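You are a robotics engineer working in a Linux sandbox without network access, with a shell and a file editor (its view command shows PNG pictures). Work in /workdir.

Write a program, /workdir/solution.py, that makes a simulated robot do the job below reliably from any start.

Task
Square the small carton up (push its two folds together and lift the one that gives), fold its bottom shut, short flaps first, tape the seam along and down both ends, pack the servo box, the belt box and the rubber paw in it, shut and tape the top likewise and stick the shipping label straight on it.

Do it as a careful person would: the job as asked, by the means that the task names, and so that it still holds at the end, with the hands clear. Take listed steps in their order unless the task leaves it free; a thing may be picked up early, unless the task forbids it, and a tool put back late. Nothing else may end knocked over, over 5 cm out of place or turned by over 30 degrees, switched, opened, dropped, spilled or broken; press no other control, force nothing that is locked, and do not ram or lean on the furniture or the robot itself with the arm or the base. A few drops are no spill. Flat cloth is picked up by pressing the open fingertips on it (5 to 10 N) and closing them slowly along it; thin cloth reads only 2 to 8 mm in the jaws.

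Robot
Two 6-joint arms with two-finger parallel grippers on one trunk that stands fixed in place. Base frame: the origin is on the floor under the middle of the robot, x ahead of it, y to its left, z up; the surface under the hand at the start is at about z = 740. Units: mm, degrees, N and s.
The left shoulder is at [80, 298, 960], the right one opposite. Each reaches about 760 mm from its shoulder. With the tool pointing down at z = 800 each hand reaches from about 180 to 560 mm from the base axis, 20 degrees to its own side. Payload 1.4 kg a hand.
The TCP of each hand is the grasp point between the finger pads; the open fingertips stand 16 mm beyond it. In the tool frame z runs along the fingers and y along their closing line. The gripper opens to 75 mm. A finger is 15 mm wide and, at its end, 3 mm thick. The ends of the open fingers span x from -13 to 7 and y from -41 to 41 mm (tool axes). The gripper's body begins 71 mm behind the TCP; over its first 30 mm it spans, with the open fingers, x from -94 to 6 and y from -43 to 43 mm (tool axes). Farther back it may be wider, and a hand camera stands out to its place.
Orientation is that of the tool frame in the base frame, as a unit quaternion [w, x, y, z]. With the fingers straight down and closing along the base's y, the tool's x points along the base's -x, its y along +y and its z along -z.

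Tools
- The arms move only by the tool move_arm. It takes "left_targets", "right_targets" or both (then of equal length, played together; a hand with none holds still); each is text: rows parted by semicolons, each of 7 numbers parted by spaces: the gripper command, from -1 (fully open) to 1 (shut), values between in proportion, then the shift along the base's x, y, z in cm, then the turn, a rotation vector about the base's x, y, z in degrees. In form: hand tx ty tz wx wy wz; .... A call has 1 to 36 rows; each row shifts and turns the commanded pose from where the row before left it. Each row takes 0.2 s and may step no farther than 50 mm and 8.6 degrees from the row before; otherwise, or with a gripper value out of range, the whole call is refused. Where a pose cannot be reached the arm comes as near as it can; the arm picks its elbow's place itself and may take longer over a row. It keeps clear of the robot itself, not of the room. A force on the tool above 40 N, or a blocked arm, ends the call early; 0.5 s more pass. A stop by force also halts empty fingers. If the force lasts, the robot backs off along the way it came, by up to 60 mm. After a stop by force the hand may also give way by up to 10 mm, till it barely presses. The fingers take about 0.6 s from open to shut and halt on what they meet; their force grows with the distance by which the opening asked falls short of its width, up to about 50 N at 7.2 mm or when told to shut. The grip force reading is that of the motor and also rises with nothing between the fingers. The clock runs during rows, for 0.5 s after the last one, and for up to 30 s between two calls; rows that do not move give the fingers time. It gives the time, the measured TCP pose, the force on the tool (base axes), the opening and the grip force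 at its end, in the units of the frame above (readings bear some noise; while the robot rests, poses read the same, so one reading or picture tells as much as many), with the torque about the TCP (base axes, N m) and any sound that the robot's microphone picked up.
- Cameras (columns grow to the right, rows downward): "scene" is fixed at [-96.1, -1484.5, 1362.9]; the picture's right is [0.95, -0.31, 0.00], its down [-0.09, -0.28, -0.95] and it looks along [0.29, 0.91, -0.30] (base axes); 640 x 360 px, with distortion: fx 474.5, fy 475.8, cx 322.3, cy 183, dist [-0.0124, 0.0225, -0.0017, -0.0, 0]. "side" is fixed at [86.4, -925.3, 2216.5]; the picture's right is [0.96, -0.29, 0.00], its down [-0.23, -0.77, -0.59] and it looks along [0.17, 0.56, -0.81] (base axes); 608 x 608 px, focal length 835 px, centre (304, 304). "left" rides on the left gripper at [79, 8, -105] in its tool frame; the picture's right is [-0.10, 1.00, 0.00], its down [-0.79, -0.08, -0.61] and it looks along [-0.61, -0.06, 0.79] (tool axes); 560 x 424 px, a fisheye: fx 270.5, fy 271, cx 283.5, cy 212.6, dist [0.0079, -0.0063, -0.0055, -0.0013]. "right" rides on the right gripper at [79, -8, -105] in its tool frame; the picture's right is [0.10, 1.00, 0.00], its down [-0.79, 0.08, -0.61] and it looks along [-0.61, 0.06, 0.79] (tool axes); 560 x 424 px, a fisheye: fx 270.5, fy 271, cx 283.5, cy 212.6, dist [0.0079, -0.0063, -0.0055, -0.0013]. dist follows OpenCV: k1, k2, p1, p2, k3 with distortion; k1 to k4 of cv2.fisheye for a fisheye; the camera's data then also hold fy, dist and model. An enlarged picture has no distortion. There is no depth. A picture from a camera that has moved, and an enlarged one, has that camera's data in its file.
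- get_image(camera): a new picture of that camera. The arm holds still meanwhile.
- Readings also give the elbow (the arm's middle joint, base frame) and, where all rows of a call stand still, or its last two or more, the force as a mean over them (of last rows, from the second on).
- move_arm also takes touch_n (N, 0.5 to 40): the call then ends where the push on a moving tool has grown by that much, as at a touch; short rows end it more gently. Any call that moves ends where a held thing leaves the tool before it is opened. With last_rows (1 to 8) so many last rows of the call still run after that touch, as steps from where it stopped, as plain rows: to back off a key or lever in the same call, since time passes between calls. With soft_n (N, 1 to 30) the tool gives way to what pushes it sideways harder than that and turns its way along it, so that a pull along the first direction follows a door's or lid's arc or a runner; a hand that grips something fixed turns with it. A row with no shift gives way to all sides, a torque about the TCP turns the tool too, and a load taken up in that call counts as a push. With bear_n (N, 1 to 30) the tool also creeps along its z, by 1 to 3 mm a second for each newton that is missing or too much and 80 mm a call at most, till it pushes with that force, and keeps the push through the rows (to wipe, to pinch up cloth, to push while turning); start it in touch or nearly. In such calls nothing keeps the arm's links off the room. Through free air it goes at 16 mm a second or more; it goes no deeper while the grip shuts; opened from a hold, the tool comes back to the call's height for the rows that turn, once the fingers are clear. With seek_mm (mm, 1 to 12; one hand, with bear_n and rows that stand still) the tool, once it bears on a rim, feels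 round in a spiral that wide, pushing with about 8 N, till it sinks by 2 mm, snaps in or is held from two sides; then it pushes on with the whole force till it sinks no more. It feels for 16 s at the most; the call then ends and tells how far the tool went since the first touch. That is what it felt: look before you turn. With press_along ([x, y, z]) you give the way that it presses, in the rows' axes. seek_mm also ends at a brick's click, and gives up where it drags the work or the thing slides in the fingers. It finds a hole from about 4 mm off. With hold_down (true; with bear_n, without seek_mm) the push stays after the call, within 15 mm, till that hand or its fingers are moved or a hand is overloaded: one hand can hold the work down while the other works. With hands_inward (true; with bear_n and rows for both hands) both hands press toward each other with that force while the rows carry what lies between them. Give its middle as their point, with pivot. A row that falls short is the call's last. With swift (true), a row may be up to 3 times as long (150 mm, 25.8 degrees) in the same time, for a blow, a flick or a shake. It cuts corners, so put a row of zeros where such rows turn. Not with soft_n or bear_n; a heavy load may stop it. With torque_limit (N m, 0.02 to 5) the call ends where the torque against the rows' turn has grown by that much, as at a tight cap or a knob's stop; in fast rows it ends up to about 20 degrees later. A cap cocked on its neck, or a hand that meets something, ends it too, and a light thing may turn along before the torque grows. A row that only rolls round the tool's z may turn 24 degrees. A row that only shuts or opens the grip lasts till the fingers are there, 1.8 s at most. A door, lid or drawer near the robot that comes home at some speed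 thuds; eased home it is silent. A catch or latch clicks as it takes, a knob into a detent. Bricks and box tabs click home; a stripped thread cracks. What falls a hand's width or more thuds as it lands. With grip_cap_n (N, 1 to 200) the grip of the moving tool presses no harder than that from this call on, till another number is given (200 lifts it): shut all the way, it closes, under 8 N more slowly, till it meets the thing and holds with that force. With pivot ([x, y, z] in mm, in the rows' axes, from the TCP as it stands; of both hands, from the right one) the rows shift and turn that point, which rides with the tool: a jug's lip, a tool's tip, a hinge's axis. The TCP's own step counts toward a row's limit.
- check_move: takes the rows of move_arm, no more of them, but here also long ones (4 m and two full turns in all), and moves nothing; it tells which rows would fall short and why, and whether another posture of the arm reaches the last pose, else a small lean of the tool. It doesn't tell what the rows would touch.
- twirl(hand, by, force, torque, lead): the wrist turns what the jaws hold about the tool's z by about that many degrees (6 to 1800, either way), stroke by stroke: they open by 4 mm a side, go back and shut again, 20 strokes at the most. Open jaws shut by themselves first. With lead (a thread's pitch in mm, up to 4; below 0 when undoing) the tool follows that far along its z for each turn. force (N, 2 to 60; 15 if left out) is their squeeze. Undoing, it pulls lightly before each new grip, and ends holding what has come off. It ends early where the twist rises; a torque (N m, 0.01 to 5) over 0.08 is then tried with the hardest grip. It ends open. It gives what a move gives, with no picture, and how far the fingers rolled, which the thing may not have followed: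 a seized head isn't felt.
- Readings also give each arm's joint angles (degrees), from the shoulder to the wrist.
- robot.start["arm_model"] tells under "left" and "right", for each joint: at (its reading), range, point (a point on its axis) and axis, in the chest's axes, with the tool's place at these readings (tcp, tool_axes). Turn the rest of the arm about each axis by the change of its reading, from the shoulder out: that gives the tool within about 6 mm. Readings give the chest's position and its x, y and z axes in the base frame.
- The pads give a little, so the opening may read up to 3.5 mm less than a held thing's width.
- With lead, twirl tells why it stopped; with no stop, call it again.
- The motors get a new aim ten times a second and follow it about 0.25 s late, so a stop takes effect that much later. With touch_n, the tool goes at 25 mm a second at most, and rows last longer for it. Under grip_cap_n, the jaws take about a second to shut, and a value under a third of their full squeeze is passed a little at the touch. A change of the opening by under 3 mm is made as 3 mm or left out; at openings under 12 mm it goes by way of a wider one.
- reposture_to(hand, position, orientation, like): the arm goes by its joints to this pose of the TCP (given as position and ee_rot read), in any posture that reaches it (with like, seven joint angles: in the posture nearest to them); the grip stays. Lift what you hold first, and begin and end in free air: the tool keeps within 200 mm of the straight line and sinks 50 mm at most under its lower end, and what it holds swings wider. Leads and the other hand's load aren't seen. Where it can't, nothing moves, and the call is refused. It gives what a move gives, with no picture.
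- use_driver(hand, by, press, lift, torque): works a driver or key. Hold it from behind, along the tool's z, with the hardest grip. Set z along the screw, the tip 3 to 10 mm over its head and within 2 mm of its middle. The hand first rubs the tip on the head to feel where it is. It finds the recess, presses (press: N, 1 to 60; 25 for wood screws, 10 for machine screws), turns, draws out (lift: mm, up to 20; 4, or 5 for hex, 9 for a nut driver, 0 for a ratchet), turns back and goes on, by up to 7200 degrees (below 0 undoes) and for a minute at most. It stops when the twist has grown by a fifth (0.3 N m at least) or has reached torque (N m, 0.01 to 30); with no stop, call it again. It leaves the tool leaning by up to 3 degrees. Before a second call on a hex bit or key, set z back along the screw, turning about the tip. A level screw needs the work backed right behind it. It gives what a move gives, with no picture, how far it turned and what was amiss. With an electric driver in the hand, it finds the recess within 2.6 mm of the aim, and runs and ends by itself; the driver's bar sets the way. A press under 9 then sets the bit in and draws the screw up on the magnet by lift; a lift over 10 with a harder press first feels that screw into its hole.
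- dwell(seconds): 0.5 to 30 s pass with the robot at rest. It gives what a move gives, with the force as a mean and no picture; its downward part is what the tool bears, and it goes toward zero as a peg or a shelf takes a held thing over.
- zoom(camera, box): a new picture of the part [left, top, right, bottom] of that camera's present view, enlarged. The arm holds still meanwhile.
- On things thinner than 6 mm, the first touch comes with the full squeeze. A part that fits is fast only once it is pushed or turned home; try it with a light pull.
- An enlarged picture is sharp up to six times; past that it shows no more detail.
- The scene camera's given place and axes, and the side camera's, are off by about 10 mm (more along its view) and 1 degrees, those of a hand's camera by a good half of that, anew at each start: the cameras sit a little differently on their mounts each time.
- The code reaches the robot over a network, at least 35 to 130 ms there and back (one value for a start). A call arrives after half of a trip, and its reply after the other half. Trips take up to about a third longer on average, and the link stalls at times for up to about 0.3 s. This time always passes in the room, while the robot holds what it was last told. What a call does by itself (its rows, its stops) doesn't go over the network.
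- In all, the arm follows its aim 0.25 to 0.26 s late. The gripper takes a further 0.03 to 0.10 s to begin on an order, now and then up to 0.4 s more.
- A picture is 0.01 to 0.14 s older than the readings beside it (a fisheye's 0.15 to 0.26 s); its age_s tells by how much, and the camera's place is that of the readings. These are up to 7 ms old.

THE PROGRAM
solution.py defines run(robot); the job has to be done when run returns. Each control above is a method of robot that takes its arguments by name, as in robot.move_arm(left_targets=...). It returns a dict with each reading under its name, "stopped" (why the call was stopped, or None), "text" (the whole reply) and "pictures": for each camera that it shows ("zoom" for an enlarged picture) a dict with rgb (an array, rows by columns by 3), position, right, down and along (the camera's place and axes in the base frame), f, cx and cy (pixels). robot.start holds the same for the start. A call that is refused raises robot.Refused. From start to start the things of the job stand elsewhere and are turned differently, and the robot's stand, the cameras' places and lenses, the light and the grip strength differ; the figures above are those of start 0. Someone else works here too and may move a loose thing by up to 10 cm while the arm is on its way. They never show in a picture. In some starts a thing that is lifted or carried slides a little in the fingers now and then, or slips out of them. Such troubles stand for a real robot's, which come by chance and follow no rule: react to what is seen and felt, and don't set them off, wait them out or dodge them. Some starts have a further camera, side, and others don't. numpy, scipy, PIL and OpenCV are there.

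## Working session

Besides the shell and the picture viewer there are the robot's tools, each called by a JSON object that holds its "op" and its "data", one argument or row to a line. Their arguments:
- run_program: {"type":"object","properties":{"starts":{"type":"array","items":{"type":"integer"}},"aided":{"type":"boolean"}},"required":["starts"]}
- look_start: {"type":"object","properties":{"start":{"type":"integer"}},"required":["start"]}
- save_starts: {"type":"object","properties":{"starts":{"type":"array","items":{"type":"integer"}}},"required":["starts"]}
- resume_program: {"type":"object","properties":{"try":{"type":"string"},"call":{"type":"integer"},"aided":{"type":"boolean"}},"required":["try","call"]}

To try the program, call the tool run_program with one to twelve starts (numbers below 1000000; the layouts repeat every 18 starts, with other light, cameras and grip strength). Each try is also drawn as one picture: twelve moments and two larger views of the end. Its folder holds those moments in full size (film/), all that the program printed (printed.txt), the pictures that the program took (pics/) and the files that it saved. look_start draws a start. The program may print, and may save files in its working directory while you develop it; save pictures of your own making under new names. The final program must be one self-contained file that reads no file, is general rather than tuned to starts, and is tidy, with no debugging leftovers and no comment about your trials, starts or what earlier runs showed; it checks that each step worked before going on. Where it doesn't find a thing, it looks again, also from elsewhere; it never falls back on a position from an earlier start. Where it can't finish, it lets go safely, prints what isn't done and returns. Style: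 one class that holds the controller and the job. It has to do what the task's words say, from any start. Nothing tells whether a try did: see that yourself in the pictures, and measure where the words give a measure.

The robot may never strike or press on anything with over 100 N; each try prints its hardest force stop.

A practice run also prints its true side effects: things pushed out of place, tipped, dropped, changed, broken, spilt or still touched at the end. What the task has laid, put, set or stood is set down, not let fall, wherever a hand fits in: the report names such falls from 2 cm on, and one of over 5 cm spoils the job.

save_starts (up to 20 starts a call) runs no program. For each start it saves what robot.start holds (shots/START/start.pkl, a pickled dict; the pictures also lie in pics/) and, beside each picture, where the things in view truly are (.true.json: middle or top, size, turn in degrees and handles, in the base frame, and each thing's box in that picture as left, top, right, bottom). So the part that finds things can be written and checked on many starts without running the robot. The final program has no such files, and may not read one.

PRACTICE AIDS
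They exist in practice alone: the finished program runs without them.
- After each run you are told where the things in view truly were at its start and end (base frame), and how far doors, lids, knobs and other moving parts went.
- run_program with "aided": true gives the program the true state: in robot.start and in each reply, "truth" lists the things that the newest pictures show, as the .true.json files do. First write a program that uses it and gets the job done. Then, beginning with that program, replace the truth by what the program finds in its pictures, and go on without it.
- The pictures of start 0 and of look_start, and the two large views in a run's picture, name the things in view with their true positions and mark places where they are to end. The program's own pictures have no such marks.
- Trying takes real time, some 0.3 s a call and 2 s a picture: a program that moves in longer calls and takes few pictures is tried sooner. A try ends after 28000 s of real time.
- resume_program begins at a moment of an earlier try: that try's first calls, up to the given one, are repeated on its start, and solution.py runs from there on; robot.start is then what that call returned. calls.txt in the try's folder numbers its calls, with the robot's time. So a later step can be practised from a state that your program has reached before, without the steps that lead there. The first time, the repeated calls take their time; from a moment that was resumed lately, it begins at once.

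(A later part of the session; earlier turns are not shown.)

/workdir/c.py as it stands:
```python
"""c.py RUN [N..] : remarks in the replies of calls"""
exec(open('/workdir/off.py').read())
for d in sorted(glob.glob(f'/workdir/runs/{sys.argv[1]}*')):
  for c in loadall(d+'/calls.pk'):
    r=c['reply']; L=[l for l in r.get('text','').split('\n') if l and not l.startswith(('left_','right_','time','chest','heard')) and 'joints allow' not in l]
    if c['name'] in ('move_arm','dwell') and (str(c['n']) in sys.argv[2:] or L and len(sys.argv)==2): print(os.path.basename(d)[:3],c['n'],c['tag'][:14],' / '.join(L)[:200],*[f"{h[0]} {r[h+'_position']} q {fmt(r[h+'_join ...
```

View /workdir/v/a.png

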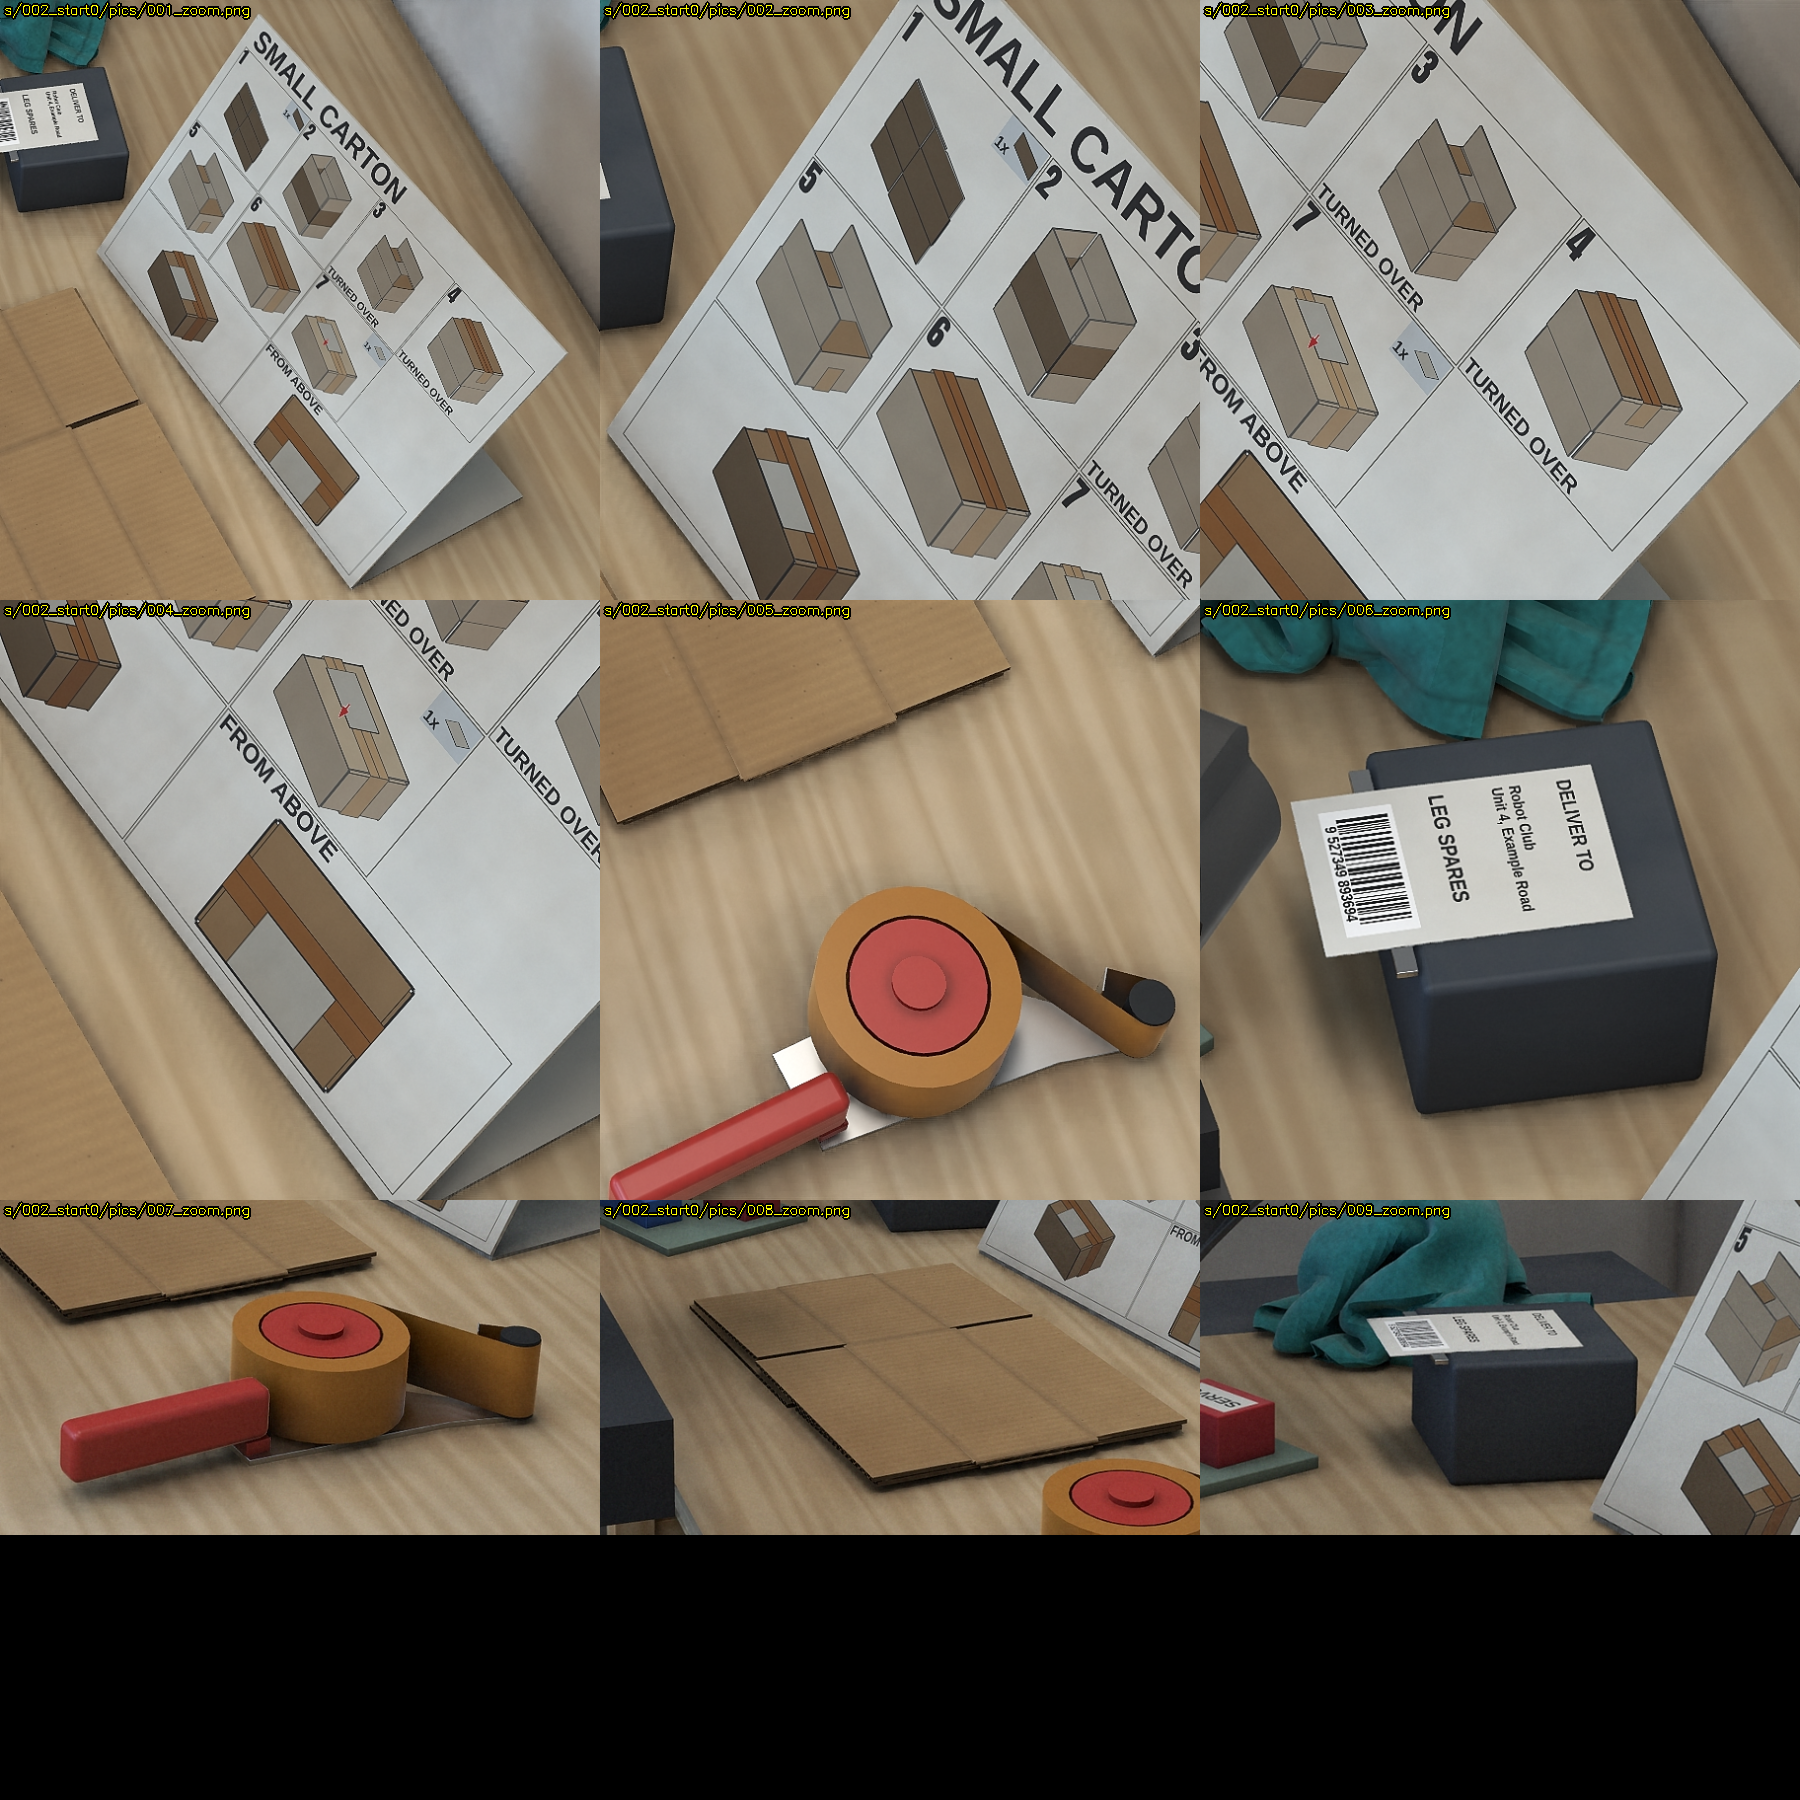

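```bash
cd /workdir; grep -A22 "== 8" runs/068_start28/notes.txt | cut -c1-220; grep -A14 "== 16" runs/068_start28/notes.txt | cut -c1-220; grep -n "TROUBLE\|in hand" runs/068_start*/notes.txt | cut -c1-230 | grep -v "start28.*cannot reach"
```

```text
== 8 tape the bottom call 284 t 625.9 cpu 72
293   carton 0.34 guess 420 -77 -36 88 90 90 90 90 fit 418 -79 -36 87 88 89 90 90 true 415 -97 -38 87 99 99 90 90 z 864 2.3s
295   gun True 355 -599 25 ([327.0, -608.0, 769.0], 22.0, 0)
304   in hand [ 1.1  0.  -5.4] [ 0.  -2.9  0. ] False
345   TROUBLE a move ended early: the right hand has lost what it held ['once', 'bring_gun_back', 'travel']
351   carton 0.35 guess 418 -79 -36 87 90 90 90 90 fit 419 -69 -34 87 90 90 90 90 true 416 -87 -37 87 99 98 90 90 z 864 0.8s
355   carton 0.27 guess 419 -69 -34 87 90 90 90 90 fit 419 -67 -34 88 90 90 90 90 true 416 -87 -37 87 99 98 90 90 z 864 0.6s
359   carton 0.35 guess 419 -67 -34 88 90 90 90 90 fit 418 -67 -35 88 90 90 90 90 true 416 -87 -37 87 99 98 90 90 z 864 0.7s
363   carton 0.30 guess 418 -67 -35 88 90 90 90 90 fit 418 -67 -34 87 91 91 89 90 true 416 -87 -37 87 99 98 90 90 z 864 4.3s
363   tape seen False
374   carton 0.28 guess 418 -67 -34 87 90 90 90 90 fit 426 -65 -36 87 90 88 78 96 true 425 -84 -38 87 99 98 90 90 z 864 8.3s
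376   gun False 355 -599 25 ([553.0, -609.0, 769.0], 108.0, 0)
378   gun False 355 -599 25 ([553.0, -609.0, 769.0], 108.0, 0)
380   gun False 355 -599 25 ([553.0, -609.0, 769.0], 108.0, 0)
382   gun False 355 -599 25 ([553.0, -609.0, 769.0], 108.0, 0)
382   TROUBLE the tape gun is not to be seen ['once', 'take_gun', 'see_gun']
389   carton 0.33 guess 426 -65 -36 87 90 90 90 90 fit 413 -54 -38 88 90 90 90 90 true 410 -74 -40 87 99 98 90 90 z 864 0.8s
389   tape seen True
390 s8 wall 87 b 99 98 90 90 t 0 0 0 1 [358.0, -131.0, 864.0] -40.0 90
== 9 tip the carton over call 390 t 825.3 cpu 92
407   carton 0.25 guess 425 -75 -44 88 90 90 90 90 fit 401 -63 -42 88 90 90 90 90 true 398 -81 -44 87 99 98 90 90 z 864 0.7s
423   carton 0.30 guess 425 -75 -44 88 90 90 90 90 fit 400 -66 -44 89 90 90 90 90 true 399 -82 -45 87 99 98 90 90 z 864 0.7s
439   carton 0.30 guess 425 -75 -44 89 90 90 90 90 fit 403 -63 -44 89 90 90 90 90 true 403 -79 -45 87 99 98 90 90 z 864 0.7s
== 16 tape the top call 729 t 1485.3 cpu 152
740   carton 0.42 guess 418 -76 -48 93 90 90 90 90 fit 419 -77 -48 93 91 90 89 90 true 415 -94 -50 93 99 98 90 90 z 790 3.6s
742   gun False 355 -599 25 ([553.0, -609.0, 769.0], 108.0, 0)
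744   gun False 355 -599 25 ([553.0, -609.0, 769.0], 108.0, 0)
746   gun False 355 -599 25 ([553.0, -609.0, 769.0], 108.0, 0)
748   gun True 582 -584 110 ([553.0, -609.0, 769.0], 108.0, 0)
748   TROUBLE the right hand cannot reach [ 611. -619.  872.] ['take_gun', 'travel', 'command']
755   carton 0.30 guess 419 -77 -48 93 90 90 90 90 fit 378 -34 -48 93 90 90 90 90 true 377 -52 -50 93 99 98 53 53 z 790 0.7s
759   carton 0.29 guess 378 -34 -48 93 90 90 90 90 fit 378 -34 -48 93 90 90 90 90 true 377 -52 -50 93 99 98 53 53 z 790 0.6s
763   carton 0.29 guess 378 -34 -48 93 90 90 90 90 fit 378 -35 -48 92 90 90 90 90 true 377 -52 -50 93 99 98 53 53 z 790 0.7s
767   carton 0.38 guess 378 -35 -48 92 90 90 90 90 fit 377 -34 -48 92 92 90 55 54 true 377 -52 -50 93 99 98 53 53 z 790 8.6s
767   tape seen False
783   carton 0.31 guess 425 -75 -41 92 92 90 55 54 fit 426 -103 -51 92 91 98 56 50 true 422 -122 -53 93 99 98 53 50 z 790 4.5s
799   carton 0.31 guess 425 -75 -41 92 91 98 56 50 fit 432 -78 -44 93 88 100 56 47 true 429 -97 -46 93 99 98 53 51 z 790 3.4s
812   carton 0.37 guess 432 -78 -44 93 90 90 90 90 fit 456 -106 -44 93 92 87 90 90 true 456 -127 -46 93 99 98 90 90 z 790 3.6s
runs/068_start19/notes.txt:38:306   in hand [-0.1 -0.   2.3] [ 0.  -1.8  0. ] False
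runs/068_start19/notes.txt:46:388   in hand [1.6 0.  0.2] [0.  0.7 0. ] False
runs/068_start19/notes.txt:54:473   in hand [ 0.9  0.  -0.2] [ 0.  -0.8  0. ] False
runs/068_start19/notes.txt:62:558   in hand [ 0.3  0.  -0.2] [0.  0.5 0. ] False
runs/068_start19/notes.txt:70:643   in hand [ 1.   0.  -0.1] [ 0.  -0.4  0. ] False
runs/068_start19/notes.txt:88:706   TROUBLE 5 tries did not do it ['work', 'tape']
runs/068_start20/notes.txt:31:124   TROUBLE 6 tries did not do it ['work', 'lay_out']
runs/068_start21/notes.txt:40:344   in hand [ 2.4  0.  -1.2] [ 0.  -1.3  0. ] False
runs/068_start21/notes.txt:48:431   in hand [ 1.1 -0.   0.4] [ 0. -1.  0.] False
runs/068_start21/notes.txt:75:485   TROUBLE the right camera finds no place to look from ['see_tape', 'see_carton', 'face']
runs/068_start22/notes.txt:31:123   TROUBLE 6 tries did not do it ['work', 'lay_out']
runs/068_start24/notes.txt:38:306   in hand [ 0.5 -0.  -2.8] [ 0.  -1.8  0. ] False
runs/068_start24/notes.txt:46:389   in hand [ 0.9  0.  -2.1] [0. 0. 0.] False
runs/068_start24/notes.txt:93:745   in hand [-0.3  0.  -1. ] [0. 0. 0.] False
runs/068_start25/notes.txt:37:298   in hand [ 0.8 -0.   1.4] [0.  0.6 0. ] False
runs/068_start25/notes.txt:45:381   in hand [ 0.9 -0.   1.9] [0.  0.5 0. ] False
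runs/068_start25/notes.txt:69:541   TROUBLE the servo box is not in the jaws ['put_in', 'take_item']
runs/068_start25/notes.txt:98:765   in hand [0.7 0.  2. ] [0.  0.7 0. ] False
runs/068_start25/notes.txt:109:845   TROUBLE the label is not in the jaws ['take_label']
runs/068_start25/notes.txt:112:864   TROUBLE the label is not in the jaws ['take_label']
runs/068_start25/notes.txt:115:882   TROUBLE a move ended early: stopped in row 1 (left hand): the force on the tool passed its limit at 40 N (the readings are from after the stop); the commanded ['take_label', 'grip']
runs/068_start25/notes.txt:130:892   TROUBLE 3 tries did not do it ['work', 'stick_label']
runs/068_start26/notes.txt:50:328   TROUBLE 3 tries did not do it ['work', 'fold_long_flaps', 'fold_pair']
runs/068_start27/notes.txt:37:297   in hand [-0.4  0.  -1.5] [ 0. -2.  0.] False
runs/068_start27/notes.txt:45:383   in hand [-2.1  0.  -3.3] [ 0. -3.  0.] False
runs/068_start27/notes.txt:92:761   in hand [-0.3  0.  -1.6] [ 0.  -1.8  0. ] False
runs/068_start28/notes.txt:38:304   in hand [ 1.1  0.  -5.4] [ 0.  -2.9  0. ] False
runs/068_start28/notes.txt:39:345   TROUBLE a move ended early: the right hand has lost what it held ['once', 'bring_gun_back', 'travel']
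runs/068_start28/notes.txt:50:382   TROUBLE the tape gun is not to be seen ['once', 'take_gun', 'see_gun']
runs/068_start28/notes.txt:58:439   TROUBLE 3 tries did not do it ['tip_over', 'turn_to']
runs/068_start28/notes.txt:117:839   TROUBLE a move ended early: stopped in row 2 (left hand): the arm was blocked (hand on something outside); the commanded pose is now the measured one ['turn', 'shift_carton', 'clasp']
runs/068_start28/notes.txt:136:970   TROUBLE a move ended early: stopped in row 3 (left hand): the arm was blocked; the commanded pose is now the measured one ['once', 'press_shut']
runs/068_start28/notes.txt:154:990   TROUBLE 5 tries did not do it ['work', 'tape']
runs/068_start29/notes.txt:37:283   in hand [ 0.8 -0.  -2.3] [ 0. -2.  0.] False
runs/068_start29/notes.txt:45:365   in hand [ 1.5  0.  -3.8] [ 0.  -3.4  0. ] False
runs/068_start29/notes.txt:53:448   in hand [ 2.9  0.  -1.5] [ 0.  -0.4  0. ] False
runs/068_start29/notes.txt:61:535   in hand [ 3.  -0.  -1.4] [ 0.  -0.4  0. ] False
runs/068_start29/notes.txt:62:560   TROUBLE a move ended early: out of reach ['once', 'run_tape', 'roll']
runs/068_start29/notes.txt:93:566   TROUBLE a move ended early: out of reach ['once', 'run_tape', 'roll']
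runs/068_start30/notes.txt:37:305   in hand [ 2.4  0.  -4.9] [ 0.  -2.3  0. ] False
runs/068_start30/notes.txt:45:390   in hand [ 0.5  0.  -5. ] [ 0.  -2.4  0. ] False
runs/068_start30/notes.txt:53:475   in hand [ 2.   0.  -6.2] [ 0.  -2.5  0. ] False
runs/068_start30/notes.txt:54:507   TROUBLE the tape does not take hold ['once', 'run_tape', 'stick']
runs/068_start30/notes.txt:60:534   TROUBLE the left hand cannot reach [404. -25. 999.] ['clasp', 'travel', 'command']
runs/068_start30/notes.txt:62:540   TROUBLE the left hand cannot reach [404. -23. 998.] ['clasp', 'travel', 'command']
runs/068_start30/notes.txt:64:546   TROUBLE the left hand cannot reach [402. -32. 963.] ['clasp', 'travel', 'command']
runs/068_start30/notes.txt:66:552   TROUBLE 3 tries did not do it ['once', 'turn_to']
runs/068_start30/notes.txt:92:556   TROUBLE the right camera finds no place to look from ['see_tape', 'see_carton', 'face']
runs/068_start31/notes.txt:37:299   in hand [ 1.4  0.  -0.4] [0.  0.9 0. ] False
runs/068_start31/notes.txt:81:635   in hand [ 0.5  0.  -0.8] [-0.   0.1  0. ] False
runs/068_start31/notes.txt:92:719   TROUBLE the label is not in the jaws ['take_label']
runs/068_start31/notes.txt:95:740   TROUBLE the label is not in the jaws ['take_label']
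runs/068_start31/notes.txt:98:755   TROUBLE a move ended early: stopped in row 1 (left hand): the arm was blocked (hand on something outside); the commanded pose is now the measured one ['take_label', 'settle']
runs/068_start31/notes.txt:113:765   TROUBLE 3 tries did not do it ['work', 'stick_label']
```

```bash
cd /workdir; awk '$1>=335 && $1<=440' runs/068_start28/moves.txt | cut -c1-210 | head -60; grep -B1 -A8 "== 9" runs/068_start2[3-7]/notes.txt runs/068_start31/notes.txt | grep carton | cut -c1-150;  awk '$1>=545' runs/068_start29/moves.txt | cut -c1-210; python3 c.py 068_start29 | tail -8
```

```text
335 run_tape | r at 324 -7 886 miss -2 2 -3 lag 8 -1 -3 -1 -1 0 F -3 4 -2 w 21.7 
336 run_tape | r at 324 -7 862 miss -2 2 0 lag 8 -1 -3 -1 -1 0 F -4 3 -1 w 21.7 rip
337 run_tape | r at 324 -4 861 miss -3 -1 1 lag 7 -2 -2 -1 -0 -0 F -2 4 -6 w 21.7 
338 run_tape | r at 324 -5 863 miss -2 0 -0 lag 7 -3 -2 -0 -0 -0 F -3 3 -6 w 21.7 
339 run_tape | r at 323 -4 863 miss -2 -1 -1 lag 6 -4 -2 -0 -0 -0 F -2 2 -6 w 21.7 snap
340 run_tape | r at 306 7 868 miss -1 1 -3 lag 6 -4 -2 -0 -0 -0 F -1 -3 -5 w 21.7 
341 withdraw | l at 402 27 996 miss 2 -0 2 lag 0 0 0 0 0 0 F -3 1 -2 w 0.0 
343 run_tape | r at 300 13 958 miss -0 -1 2 lag 6 -4 -2 -0 -0 -0 F 0 -2 -7 w 21.7 
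365 press_shut | l at 385 -42 982 miss 1 -1 -5 lag 1 -1 -4 0 0 0 F 1 -2 0 w 74.9 
366 press_shut | l at 386 -43 980 miss 0 0 -2 lag 1 -1 -6 0 0 0 F 1 -1 1 w 74.9 
367 press_shut | l at 386 -44 978 miss -1 0 -1 lag 1 -0 -6 0 0 0 F 1 -1 2 w 74.9 
368 press_shut | l at 386 -44 962 miss 0 0 0 lag 1 -0 -6 0 0 0 F 0 -0 1 w 74.9 
369 press_shut | l at 374 -29 917 miss 12 -15 29 lag 5 -6 5 0 0 0 F 1 -2 1 w 74.9 
370 press_shut | l at 372 -32 914 miss 14 -12 16 lag 11 -11 12 0 0 0 F -3 5 5 w 60.0 
371 press_shut | l at 371 -36 912 miss 15 -7 8 lag 17 -14 15 0 0 0 F -5 4 10 w 38.0 
372 press_shut | l at 372 -39 912 miss 14 -4 5 lag 23 -15 17 0 0 0 F -6 4 12 w 30.0 
384 withdraw | l at 354 -10 963 miss 7 -19 50 lag 0 0 0 0 0 0 F -4 4 -2 w 46.0 
394 clasp | l at 317 26 869 miss -6 -1 24 lag -4 -1 17 0 0 0 F -2 2 7 w 74.5 | r at 520 -135 901 miss -6 2 -8 lag -4 2 -5 0 0 0 F -0 -2 1 w 74.9 
395 clasp | l at 313 28 873 miss 6 -9 21 lag -1 -5 25 0 0 0 F -2 1 2 w 74.5 | r at 515 -133 888 miss -8 6 6 lag -8 5 -2 0 0 0 F -4 -1 -2 w 74.9 
396 clasp | l at 320 24 878 miss 3 -8 15 lag -3 -7 25 0 0 0 F -5 5 -1 w 74.5 | r at 490 -121 886 miss 12 -3 8 lag -7 6 1 0 0 0 F 1 -3 -1 w 74.9 
397 clasp | l at 317 22 882 miss 6 -7 20 lag -3 -8 25 0 0 0 F -3 3 -2 w 74.9 | r at 491 -118 896 miss 11 -6 7 lag -6 7 5 0 0 0 F 4 -3 -1 w 74.9 
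398 clasp | l at 321 18 885 miss 9 -7 17 lag -3 -7 25 0 0 0 F -6 6 -2 w 74.9 | r at 493 -123 901 miss 10 -11 1 lag -6 7 5 0 0 0 F 6 -3 -0 w 74.9 
399 clasp | l at 327 12 886 miss 10 -5 16 lag -2 -6 25 0 0 0 F -4 2 0 w 74.9 | r at 496 -135 906 miss 10 -10 -3 lag -7 6 4 0 0 0 F -2 -2 -2 w 74.9 
400 clasp | l at 334 12 884 miss 9 -8 18 lag -2 -6 25 0 0 0 F -7 6 -2 w 74.9 | r at 497 -143 902 miss 10 -11 1 lag -7 6 4 0 0 0 F 10 -2 0 w 74.9 
401 clasp | l at 336 11 880 miss 7 -7 13 lag -2 -6 25 0 0 0 F -3 3 -0 w 74.9 | r at 497 -145 894 miss 10 -9 -1 lag -7 6 4 0 0 0 F 6 -3 0 w 74.9 
402 clasp | l at 337 12 871 miss -5 2 23 lag -4 -0 24 0 0 0 F 2 -3 3 w 74.5 | r at 516 -162 896 miss 3 -3 -2 lag -0 0 -0 0 0 0 F -5 1 -1 w 74.9 
403 clasp | l at 311 38 919 miss 15 -17 30 lag -4 -0 24 0 0 0 F 1 -2 -1 w 74.5 | r at 523 -173 935 miss 2 2 14 lag -0 0 -0 0 0 0 F -2 1 -2 w 74.9 
410 clasp | l at 313 26 869 miss -7 -2 24 lag -5 -2 17 0 0 0 F -2 4 7 w 74.5 | r at 500 -153 899 miss -4 4 -6 lag -3 3 -4 0 0 0 F -0 -0 1 w 74.9 
411 clasp | l at 307 28 873 miss 6 -11 20 lag -2 -7 25 0 0 0 F -2 2 2 w 74.5 | r at 497 -148 886 miss -8 4 7 lag -6 5 -1 0 0 0 F -1 -1 1 w 74.9 
412 clasp | l at 313 20 878 miss 4 -7 15 lag -3 -8 25 0 0 0 F -5 4 0 w 74.9 | r at 475 -135 887 miss 10 -5 6 lag -5 6 2 0 0 0 F 0 -4 -0 w 74.9 
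413 clasp | l at 311 20 882 miss 6 -7 21 lag -3 -8 25 0 0 0 F -2 4 -2 w 74.9 | r at 475 -132 897 miss 11 -7 5 lag -4 7 5 0 0 0 F 2 -4 -1 w 74.9 
414 clasp | l at 318 16 887 miss 8 -6 15 lag -3 -8 25 0 0 0 F -2 3 1 w 74.9 | r at 484 -134 908 miss 9 -11 -6 lag -5 6 2 0 0 0 F -0 -3 -1 w 74.9 
415 clasp | l at 326 12 886 miss 9 -6 16 lag -2 -7 25 0 0 0 F -4 4 -1 w 74.9 | r at 490 -140 907 miss 10 -9 -4 lag -5 6 0 0 0 0 F -0 -2 -0 w 74.9 
416 clasp | l at 335 10 886 miss 8 -6 16 lag -1 -6 25 0 0 0 F -6 5 -2 w 74.9 | r at 497 -145 905 miss 9 -9 -3 lag -5 6 -1 0 0 0 F 4 -2 0 w 74.9 
417 clasp | l at 337 10 881 miss 6 -6 12 lag -1 -6 25 0 0 0 F -4 3 1 w 74.9 | r at 499 -145 896 miss 8 -9 -3 lag -6 6 -3 0 0 0 F 3 -3 0 w 74.9 
418 clasp | l at 337 11 871 miss -5 4 23 lag -4 1 24 0 0 0 F 2 -3 2 w 74.9 | r at 514 -163 894 miss 4 -2 -1 lag 1 1 -2 0 0 0 F -4 0 -1 w 74.9 
419 clasp | l at 310 38 920 miss 16 -16 28 lag -4 1 24 0 0 0 F -1 -0 -2 w 74.5 | r at 524 -174 936 miss 1 2 12 lag 1 1 -2 0 0 0 F -2 1 -1 w 74.9 
426 clasp | l at 314 25 869 miss -7 -2 24 lag -5 -2 17 0 0 0 F -1 3 6 w 74.9 | r at 497 -158 900 miss -4 3 -7 lag -2 2 -5 0 0 0 F -0 -0 1 w 74.9 
427 clasp | l at 309 28 873 miss 5 -11 20 lag -2 -7 25 0 0 0 F -2 2 1 w 74.9 | r at 493 -154 886 miss -6 5 7 lag -5 5 -1 0 0 0 F 5 -1 1 w 74.9 
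428 clasp | l at 314 19 879 miss 4 -7 15 lag -3 -7 25 0 0 0 F -2 4 -0 w 74.9 | r at 472 -140 887 miss 10 -4 6 lag -4 6 2 0 0 0 F 5 -3 -0 w 74.9 
429 clasp | l at 313 20 881 miss 6 -7 21 lag -3 -8 25 0 0 0 F -3 3 -2 w 74.9 | r at 472 -137 897 miss 10 -7 6 lag -3 7 5 0 0 0 F 3 -4 -3 w 74.9 
430 clasp | l at 320 14 889 miss 7 -5 13 lag -3 -7 25 0 0 0 F -5 5 -1 w 74.9 | r at 484 -137 913 miss 6 -10 -10 lag -4 6 -0 0 0 0 F -3 -3 -1 w 74.9 
431 clasp | l at 327 13 886 miss 9 -6 16 lag -2 -7 25 0 0 0 F -6 6 -2 w 74.9 | r at 490 -141 905 miss 9 -11 -3 lag -5 6 -1 0 0 0 F -1 -2 -1 w 74.9 
432 clasp | l at 335 12 887 miss 9 -7 16 lag -2 -6 25 0 0 0 F -6 6 -2 w 74.9 | r at 496 -144 905 miss 10 -11 -3 lag -5 5 -3 0 0 0 F -2 -2 -2 w 74.9 
433 clasp | l at 338 11 883 miss 6 -6 11 lag -2 -6 25 0 0 0 F -2 3 1 w 74.9 | r at 498 -145 896 miss 8 -9 -3 lag -6 5 -4 0 0 0 F 5 -3 1 w 74.9 
434 clasp | l at 338 13 871 miss -5 2 23 lag -4 -0 24 0 0 0 F 2 -3 2 w 74.9 | r at 515 -164 894 miss 3 -2 -1 lag -0 0 -2 0 0 0 F 3 -0 -1 w 74.9 
435 clasp | l at 311 39 919 miss 15 -17 29 lag -4 -0 24 0 0 0 F -1 0 -2 w 74.9 | r at 522 -175 935 miss 1 2 13 lag -0 0 -2 0 0 0 F 5 -0 1 w 74.9 
runs/068_start24/notes.txt:== 9 tip the carton over call 449 t 961.4 cpu 98
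runs/068_start24/notes.txt-470   carton 0.30 guess 457 -16 -39 93 0 0 0 0 fit 461 -15 -39 92 2 -1 -4 5 true 465 -22 -40 93 1 -0 1 0 z 895 0.7s
runs/068_start24/notes.txt-487   carton 0.30 guess 417 -82 -132 92 2 -1 -4 5 fit 420 -89 -133 92 1 1 2 0 true 422 -97 -134 93 1 0 1 1 z 790 4.0s
runs/068_start24/notes.txt-501   carton 0.30 guess 385 -50 -133 92 1 1 2 0 fit 387 -56 -134 92 1 1 2 0 true 390 -62 -136 93 1 0 1 1 z 790 3.6s
runs/068_start25/notes.txt:== 9 tip the carton over call 440 t 937.0 cpu 88
runs/068_start25/notes.txt-457   carton 0.27 guess 430 -70 -44 88 90 90 90 90 fit 426 -71 -46 89 90 90 90 90 true 432 -78 -45 88 99 98 90 90 z 864 0.7
runs/068_start25/notes.txt-477   carton 0.30 guess 463 -36 -46 91 0 0 0 0 fit 455 -57 -62 92 1 1 -3 2 true 461 -66 -64 92 1 -0 1 0 z 895 0.6s
runs/068_start25/notes.txt-494   carton 0.32 guess 425 -65 -48 92 1 1 -3 2 fit 428 -68 -47 92 1 -0 -8 4 true 433 -76 -49 92 1 -0 1 0 z 895 0.7s
runs/068_start25/notes.txt-508   carton 0.29 guess 422 -82 -132 92 1 -0 -8 4 fit 416 -80 -133 92 3 1 2 1 true 423 -89 -134 92 1 -0 1 0 z 790 5.1s
runs/068_start27/notes.txt:== 9 tip the carton over call 434 t 919.5 cpu 88
runs/068_start27/notes.txt-451   carton 0.38 guess 430 -70 -44 87 90 90 90 90 fit 431 -68 -43 88 90 90 90 90 true 437 -61 -42 87 99 99 90 90 z 864 0.5
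runs/068_start27/notes.txt-471   carton 0.32 guess 460 -39 -44 92 0 0 0 0 fit 463 -38 -44 92 -1 -1 -3 1 true 470 -31 -43 93 -1 0 1 0 z 895 0.8s
runs/068_start27/notes.txt-486   carton 0.27 guess 422 -82 -132 92 -1 -1 -3 1 fit 418 -84 -133 92 -2 -0 1 2 true 426 -76 -132 93 -1 -0 1 1 z 790 4.5s
runs/068_start27/notes.txt-503   carton 0.31 guess 385 -50 -133 92 -2 -0 1 2 fit 386 -53 -133 92 -1 0 2 1 true 391 -47 -132 93 -1 0 1 1 z 790 5.4s
runs/068_start31/notes.txt:== 9 tip the carton over call 357 t 758.8 cpu 78
runs/068_start31/notes.txt-378   carton 0.29 guess 449 -89 -39 91 0 0 0 0 fit 450 -84 -39 91 2 -5 -5 4 true 467 -64 -36 93 1 -0 1 1 z 895 0.7s
runs/068_start31/notes.txt-393   carton 0.27 guess 417 -82 -132 91 2 -5 -5 4 fit 412 -80 -133 92 0 1 1 2 true 428 -60 -130 93 1 0 1 1 z 790 4.4s
runs/068_start31/notes.txt-406   carton 0.26 guess 385 -50 -133 92 0 1 1 2 fit 389 -55 -135 92 -1 2 1 3 true 403 -37 -131 93 1 1 1 1 z 790 4.2s
545 run_tape | r at 492 -135 920 miss 11 -6 3 lag 10 1 -0 -1 -1 -0 F 2 0 5 w 21.7 rip
546 run_tape | r at 482 -123 920 miss 7 -5 3 lag 14 -2 -0 -1 -2 -1 F 3 -1 4 w 21.7 rip
547 withdraw | l at 380 -47 928 miss 3 -1 8 lag 0 0 0 0 0 0 F -2 2 -2 w 29.7 
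548 hold_flap | l at 431 6 943 miss 1 1 -2 lag 0 0 0 0 0 0 F -6 2 -1 w 0.0 
549 hold_flap | l at 431 7 924 miss 2 -0 1 lag 1 -0 1 0 0 0 F 3 -0 1 w 0.0 
550 hold_flap | l at 432 9 914 miss 1 -2 3 lag 1 -1 2 0 0 0 F -4 1 7 w 0.0 
551 hold_flap | l at 432 10 913 miss 0 -3 4 lag 1 -2 3 0 0 0 F 2 1 13 w 0.0 
552 run_tape | r at 470 -106 920 miss 2 -4 3 lag 15 -4 -0 -1 -2 -1 F 3 1 6 w 21.7 rip
553 run_tape | r at 455 -85 920 miss -4 -5 2 lag 13 -6 -0 -2 -2 -1 F 2 -0 3 w 21.7 rip
554 run_tape | r at 434 -64 921 miss -3 -4 1 lag 11 -8 -0 -2 -2 -1 F 0 1 6 w 21.7 rip, rip
555 run_tape | r at 411 -45 923 miss -3 -1 -0 lag 10 -9 -0 -2 -1 -1 F 0 -1 5 w 21.7 rip
556 run_tape | r at 391 -26 923 miss -5 1 -0 lag 8 -9 -0 -2 -1 -1 F 1 -2 4 w 21.7 rip
557 run_tape | r at 376 -11 923 miss -3 1 -1 lag 6 -8 -0 -2 -1 -1 F 0 -3 2 w 21.7 rip
558 run_tape | r at 370 -9 924 miss -4 5 -1 lag 4 -6 -0 -2 -1 -1 F 1 -5 2 w 21.7 rip
559 run_tape | r at 361 -21 930 miss 2 20 -4 lag 3 6 -0 -2 -1 -1 F -0 -10 -6 w 22.0 
560 FAILED a move ended early: out of reach
562 withdraw | l at 434 50 954 miss 3 -16 58 lag 0 0 0 0 0 0 F 1 -0 -1 w 16.1 
568 withdraw | l at 440 73 1050 miss 3 4 2 lag 0 0 0 0 0 0 F -4 1 -2 w 31.8 
572 bring_gun_back | r at 283 -634 880 miss 14 6 -48 lag 11 4 -25 3 -3 4 F 0 -1 -3 w 22.0 
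573 bring_gun_back | r at 292 -626 853 miss 5 -3 -21 lag 15 2 -25 3 -4 6 F 0 1 -5 w 22.0 
574 bring_gun_back | r at 297 -628 852 miss 0 -1 -20 lag 16 2 -25 3 -5 7 F -1 4 -4 w 22.0 
575 bring_gun_back | r at 299 -630 852 miss -2 1 -20 lag 14 3 -25 4 -5 7 F 0 3 -4 w 22.0 
576 lay_gun | r at 302 -634 786 miss -4 5 -24 lag 14 3 -25 4 -5 7 F -1 2 1 w 22.0 
578 lay_gun | r at 299 -627 884 miss -2 -1 -12 lag 14 3 -25 4 -5 7 F 1 0 -1 w 74.9 
068 560 tape the botto right hand out of reach, approached as far as the arm can: row 6 (row 6: the arm would meet the other arm; short by 4.0 mm and 0.0 degrees) / the left forearm leant on something, up to 9 N
068 561 tape the botto the left forearm leant on something, up to 7 N
068 563 tape the botto right hand out of reach, approached as far as the arm can: row 4 (row 4: the arm would meet the other arm; short by 25.0 mm and 4.0 degrees) / the left forearm leant on something, up to 8 N
068 564 tape the botto right hand out of reach, approached as far as the arm can: row 1 (row 1: the arm would meet the other arm; short by 22.0 mm and 3.0 degrees) / the left forearm leant on something, up to 6 N
068 565 tape the botto right hand out of reach, approached as far as the arm can: row 1 (row 1: the arm would meet the other arm; short by 22.0 mm and 4.0 degrees) / the left forearm leant on something, up to 6 N
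068 567 tape the botto the left forearm leant on something, up to 6 N
068 568 tape the botto the left forearm leant on something, up to 6 N
068 570 tape the botto right hand out of reach, approached as far as the arm can: row 24 (row 24: the arm is stretched; short by 12.0 mm and 2.0 degrees)
```

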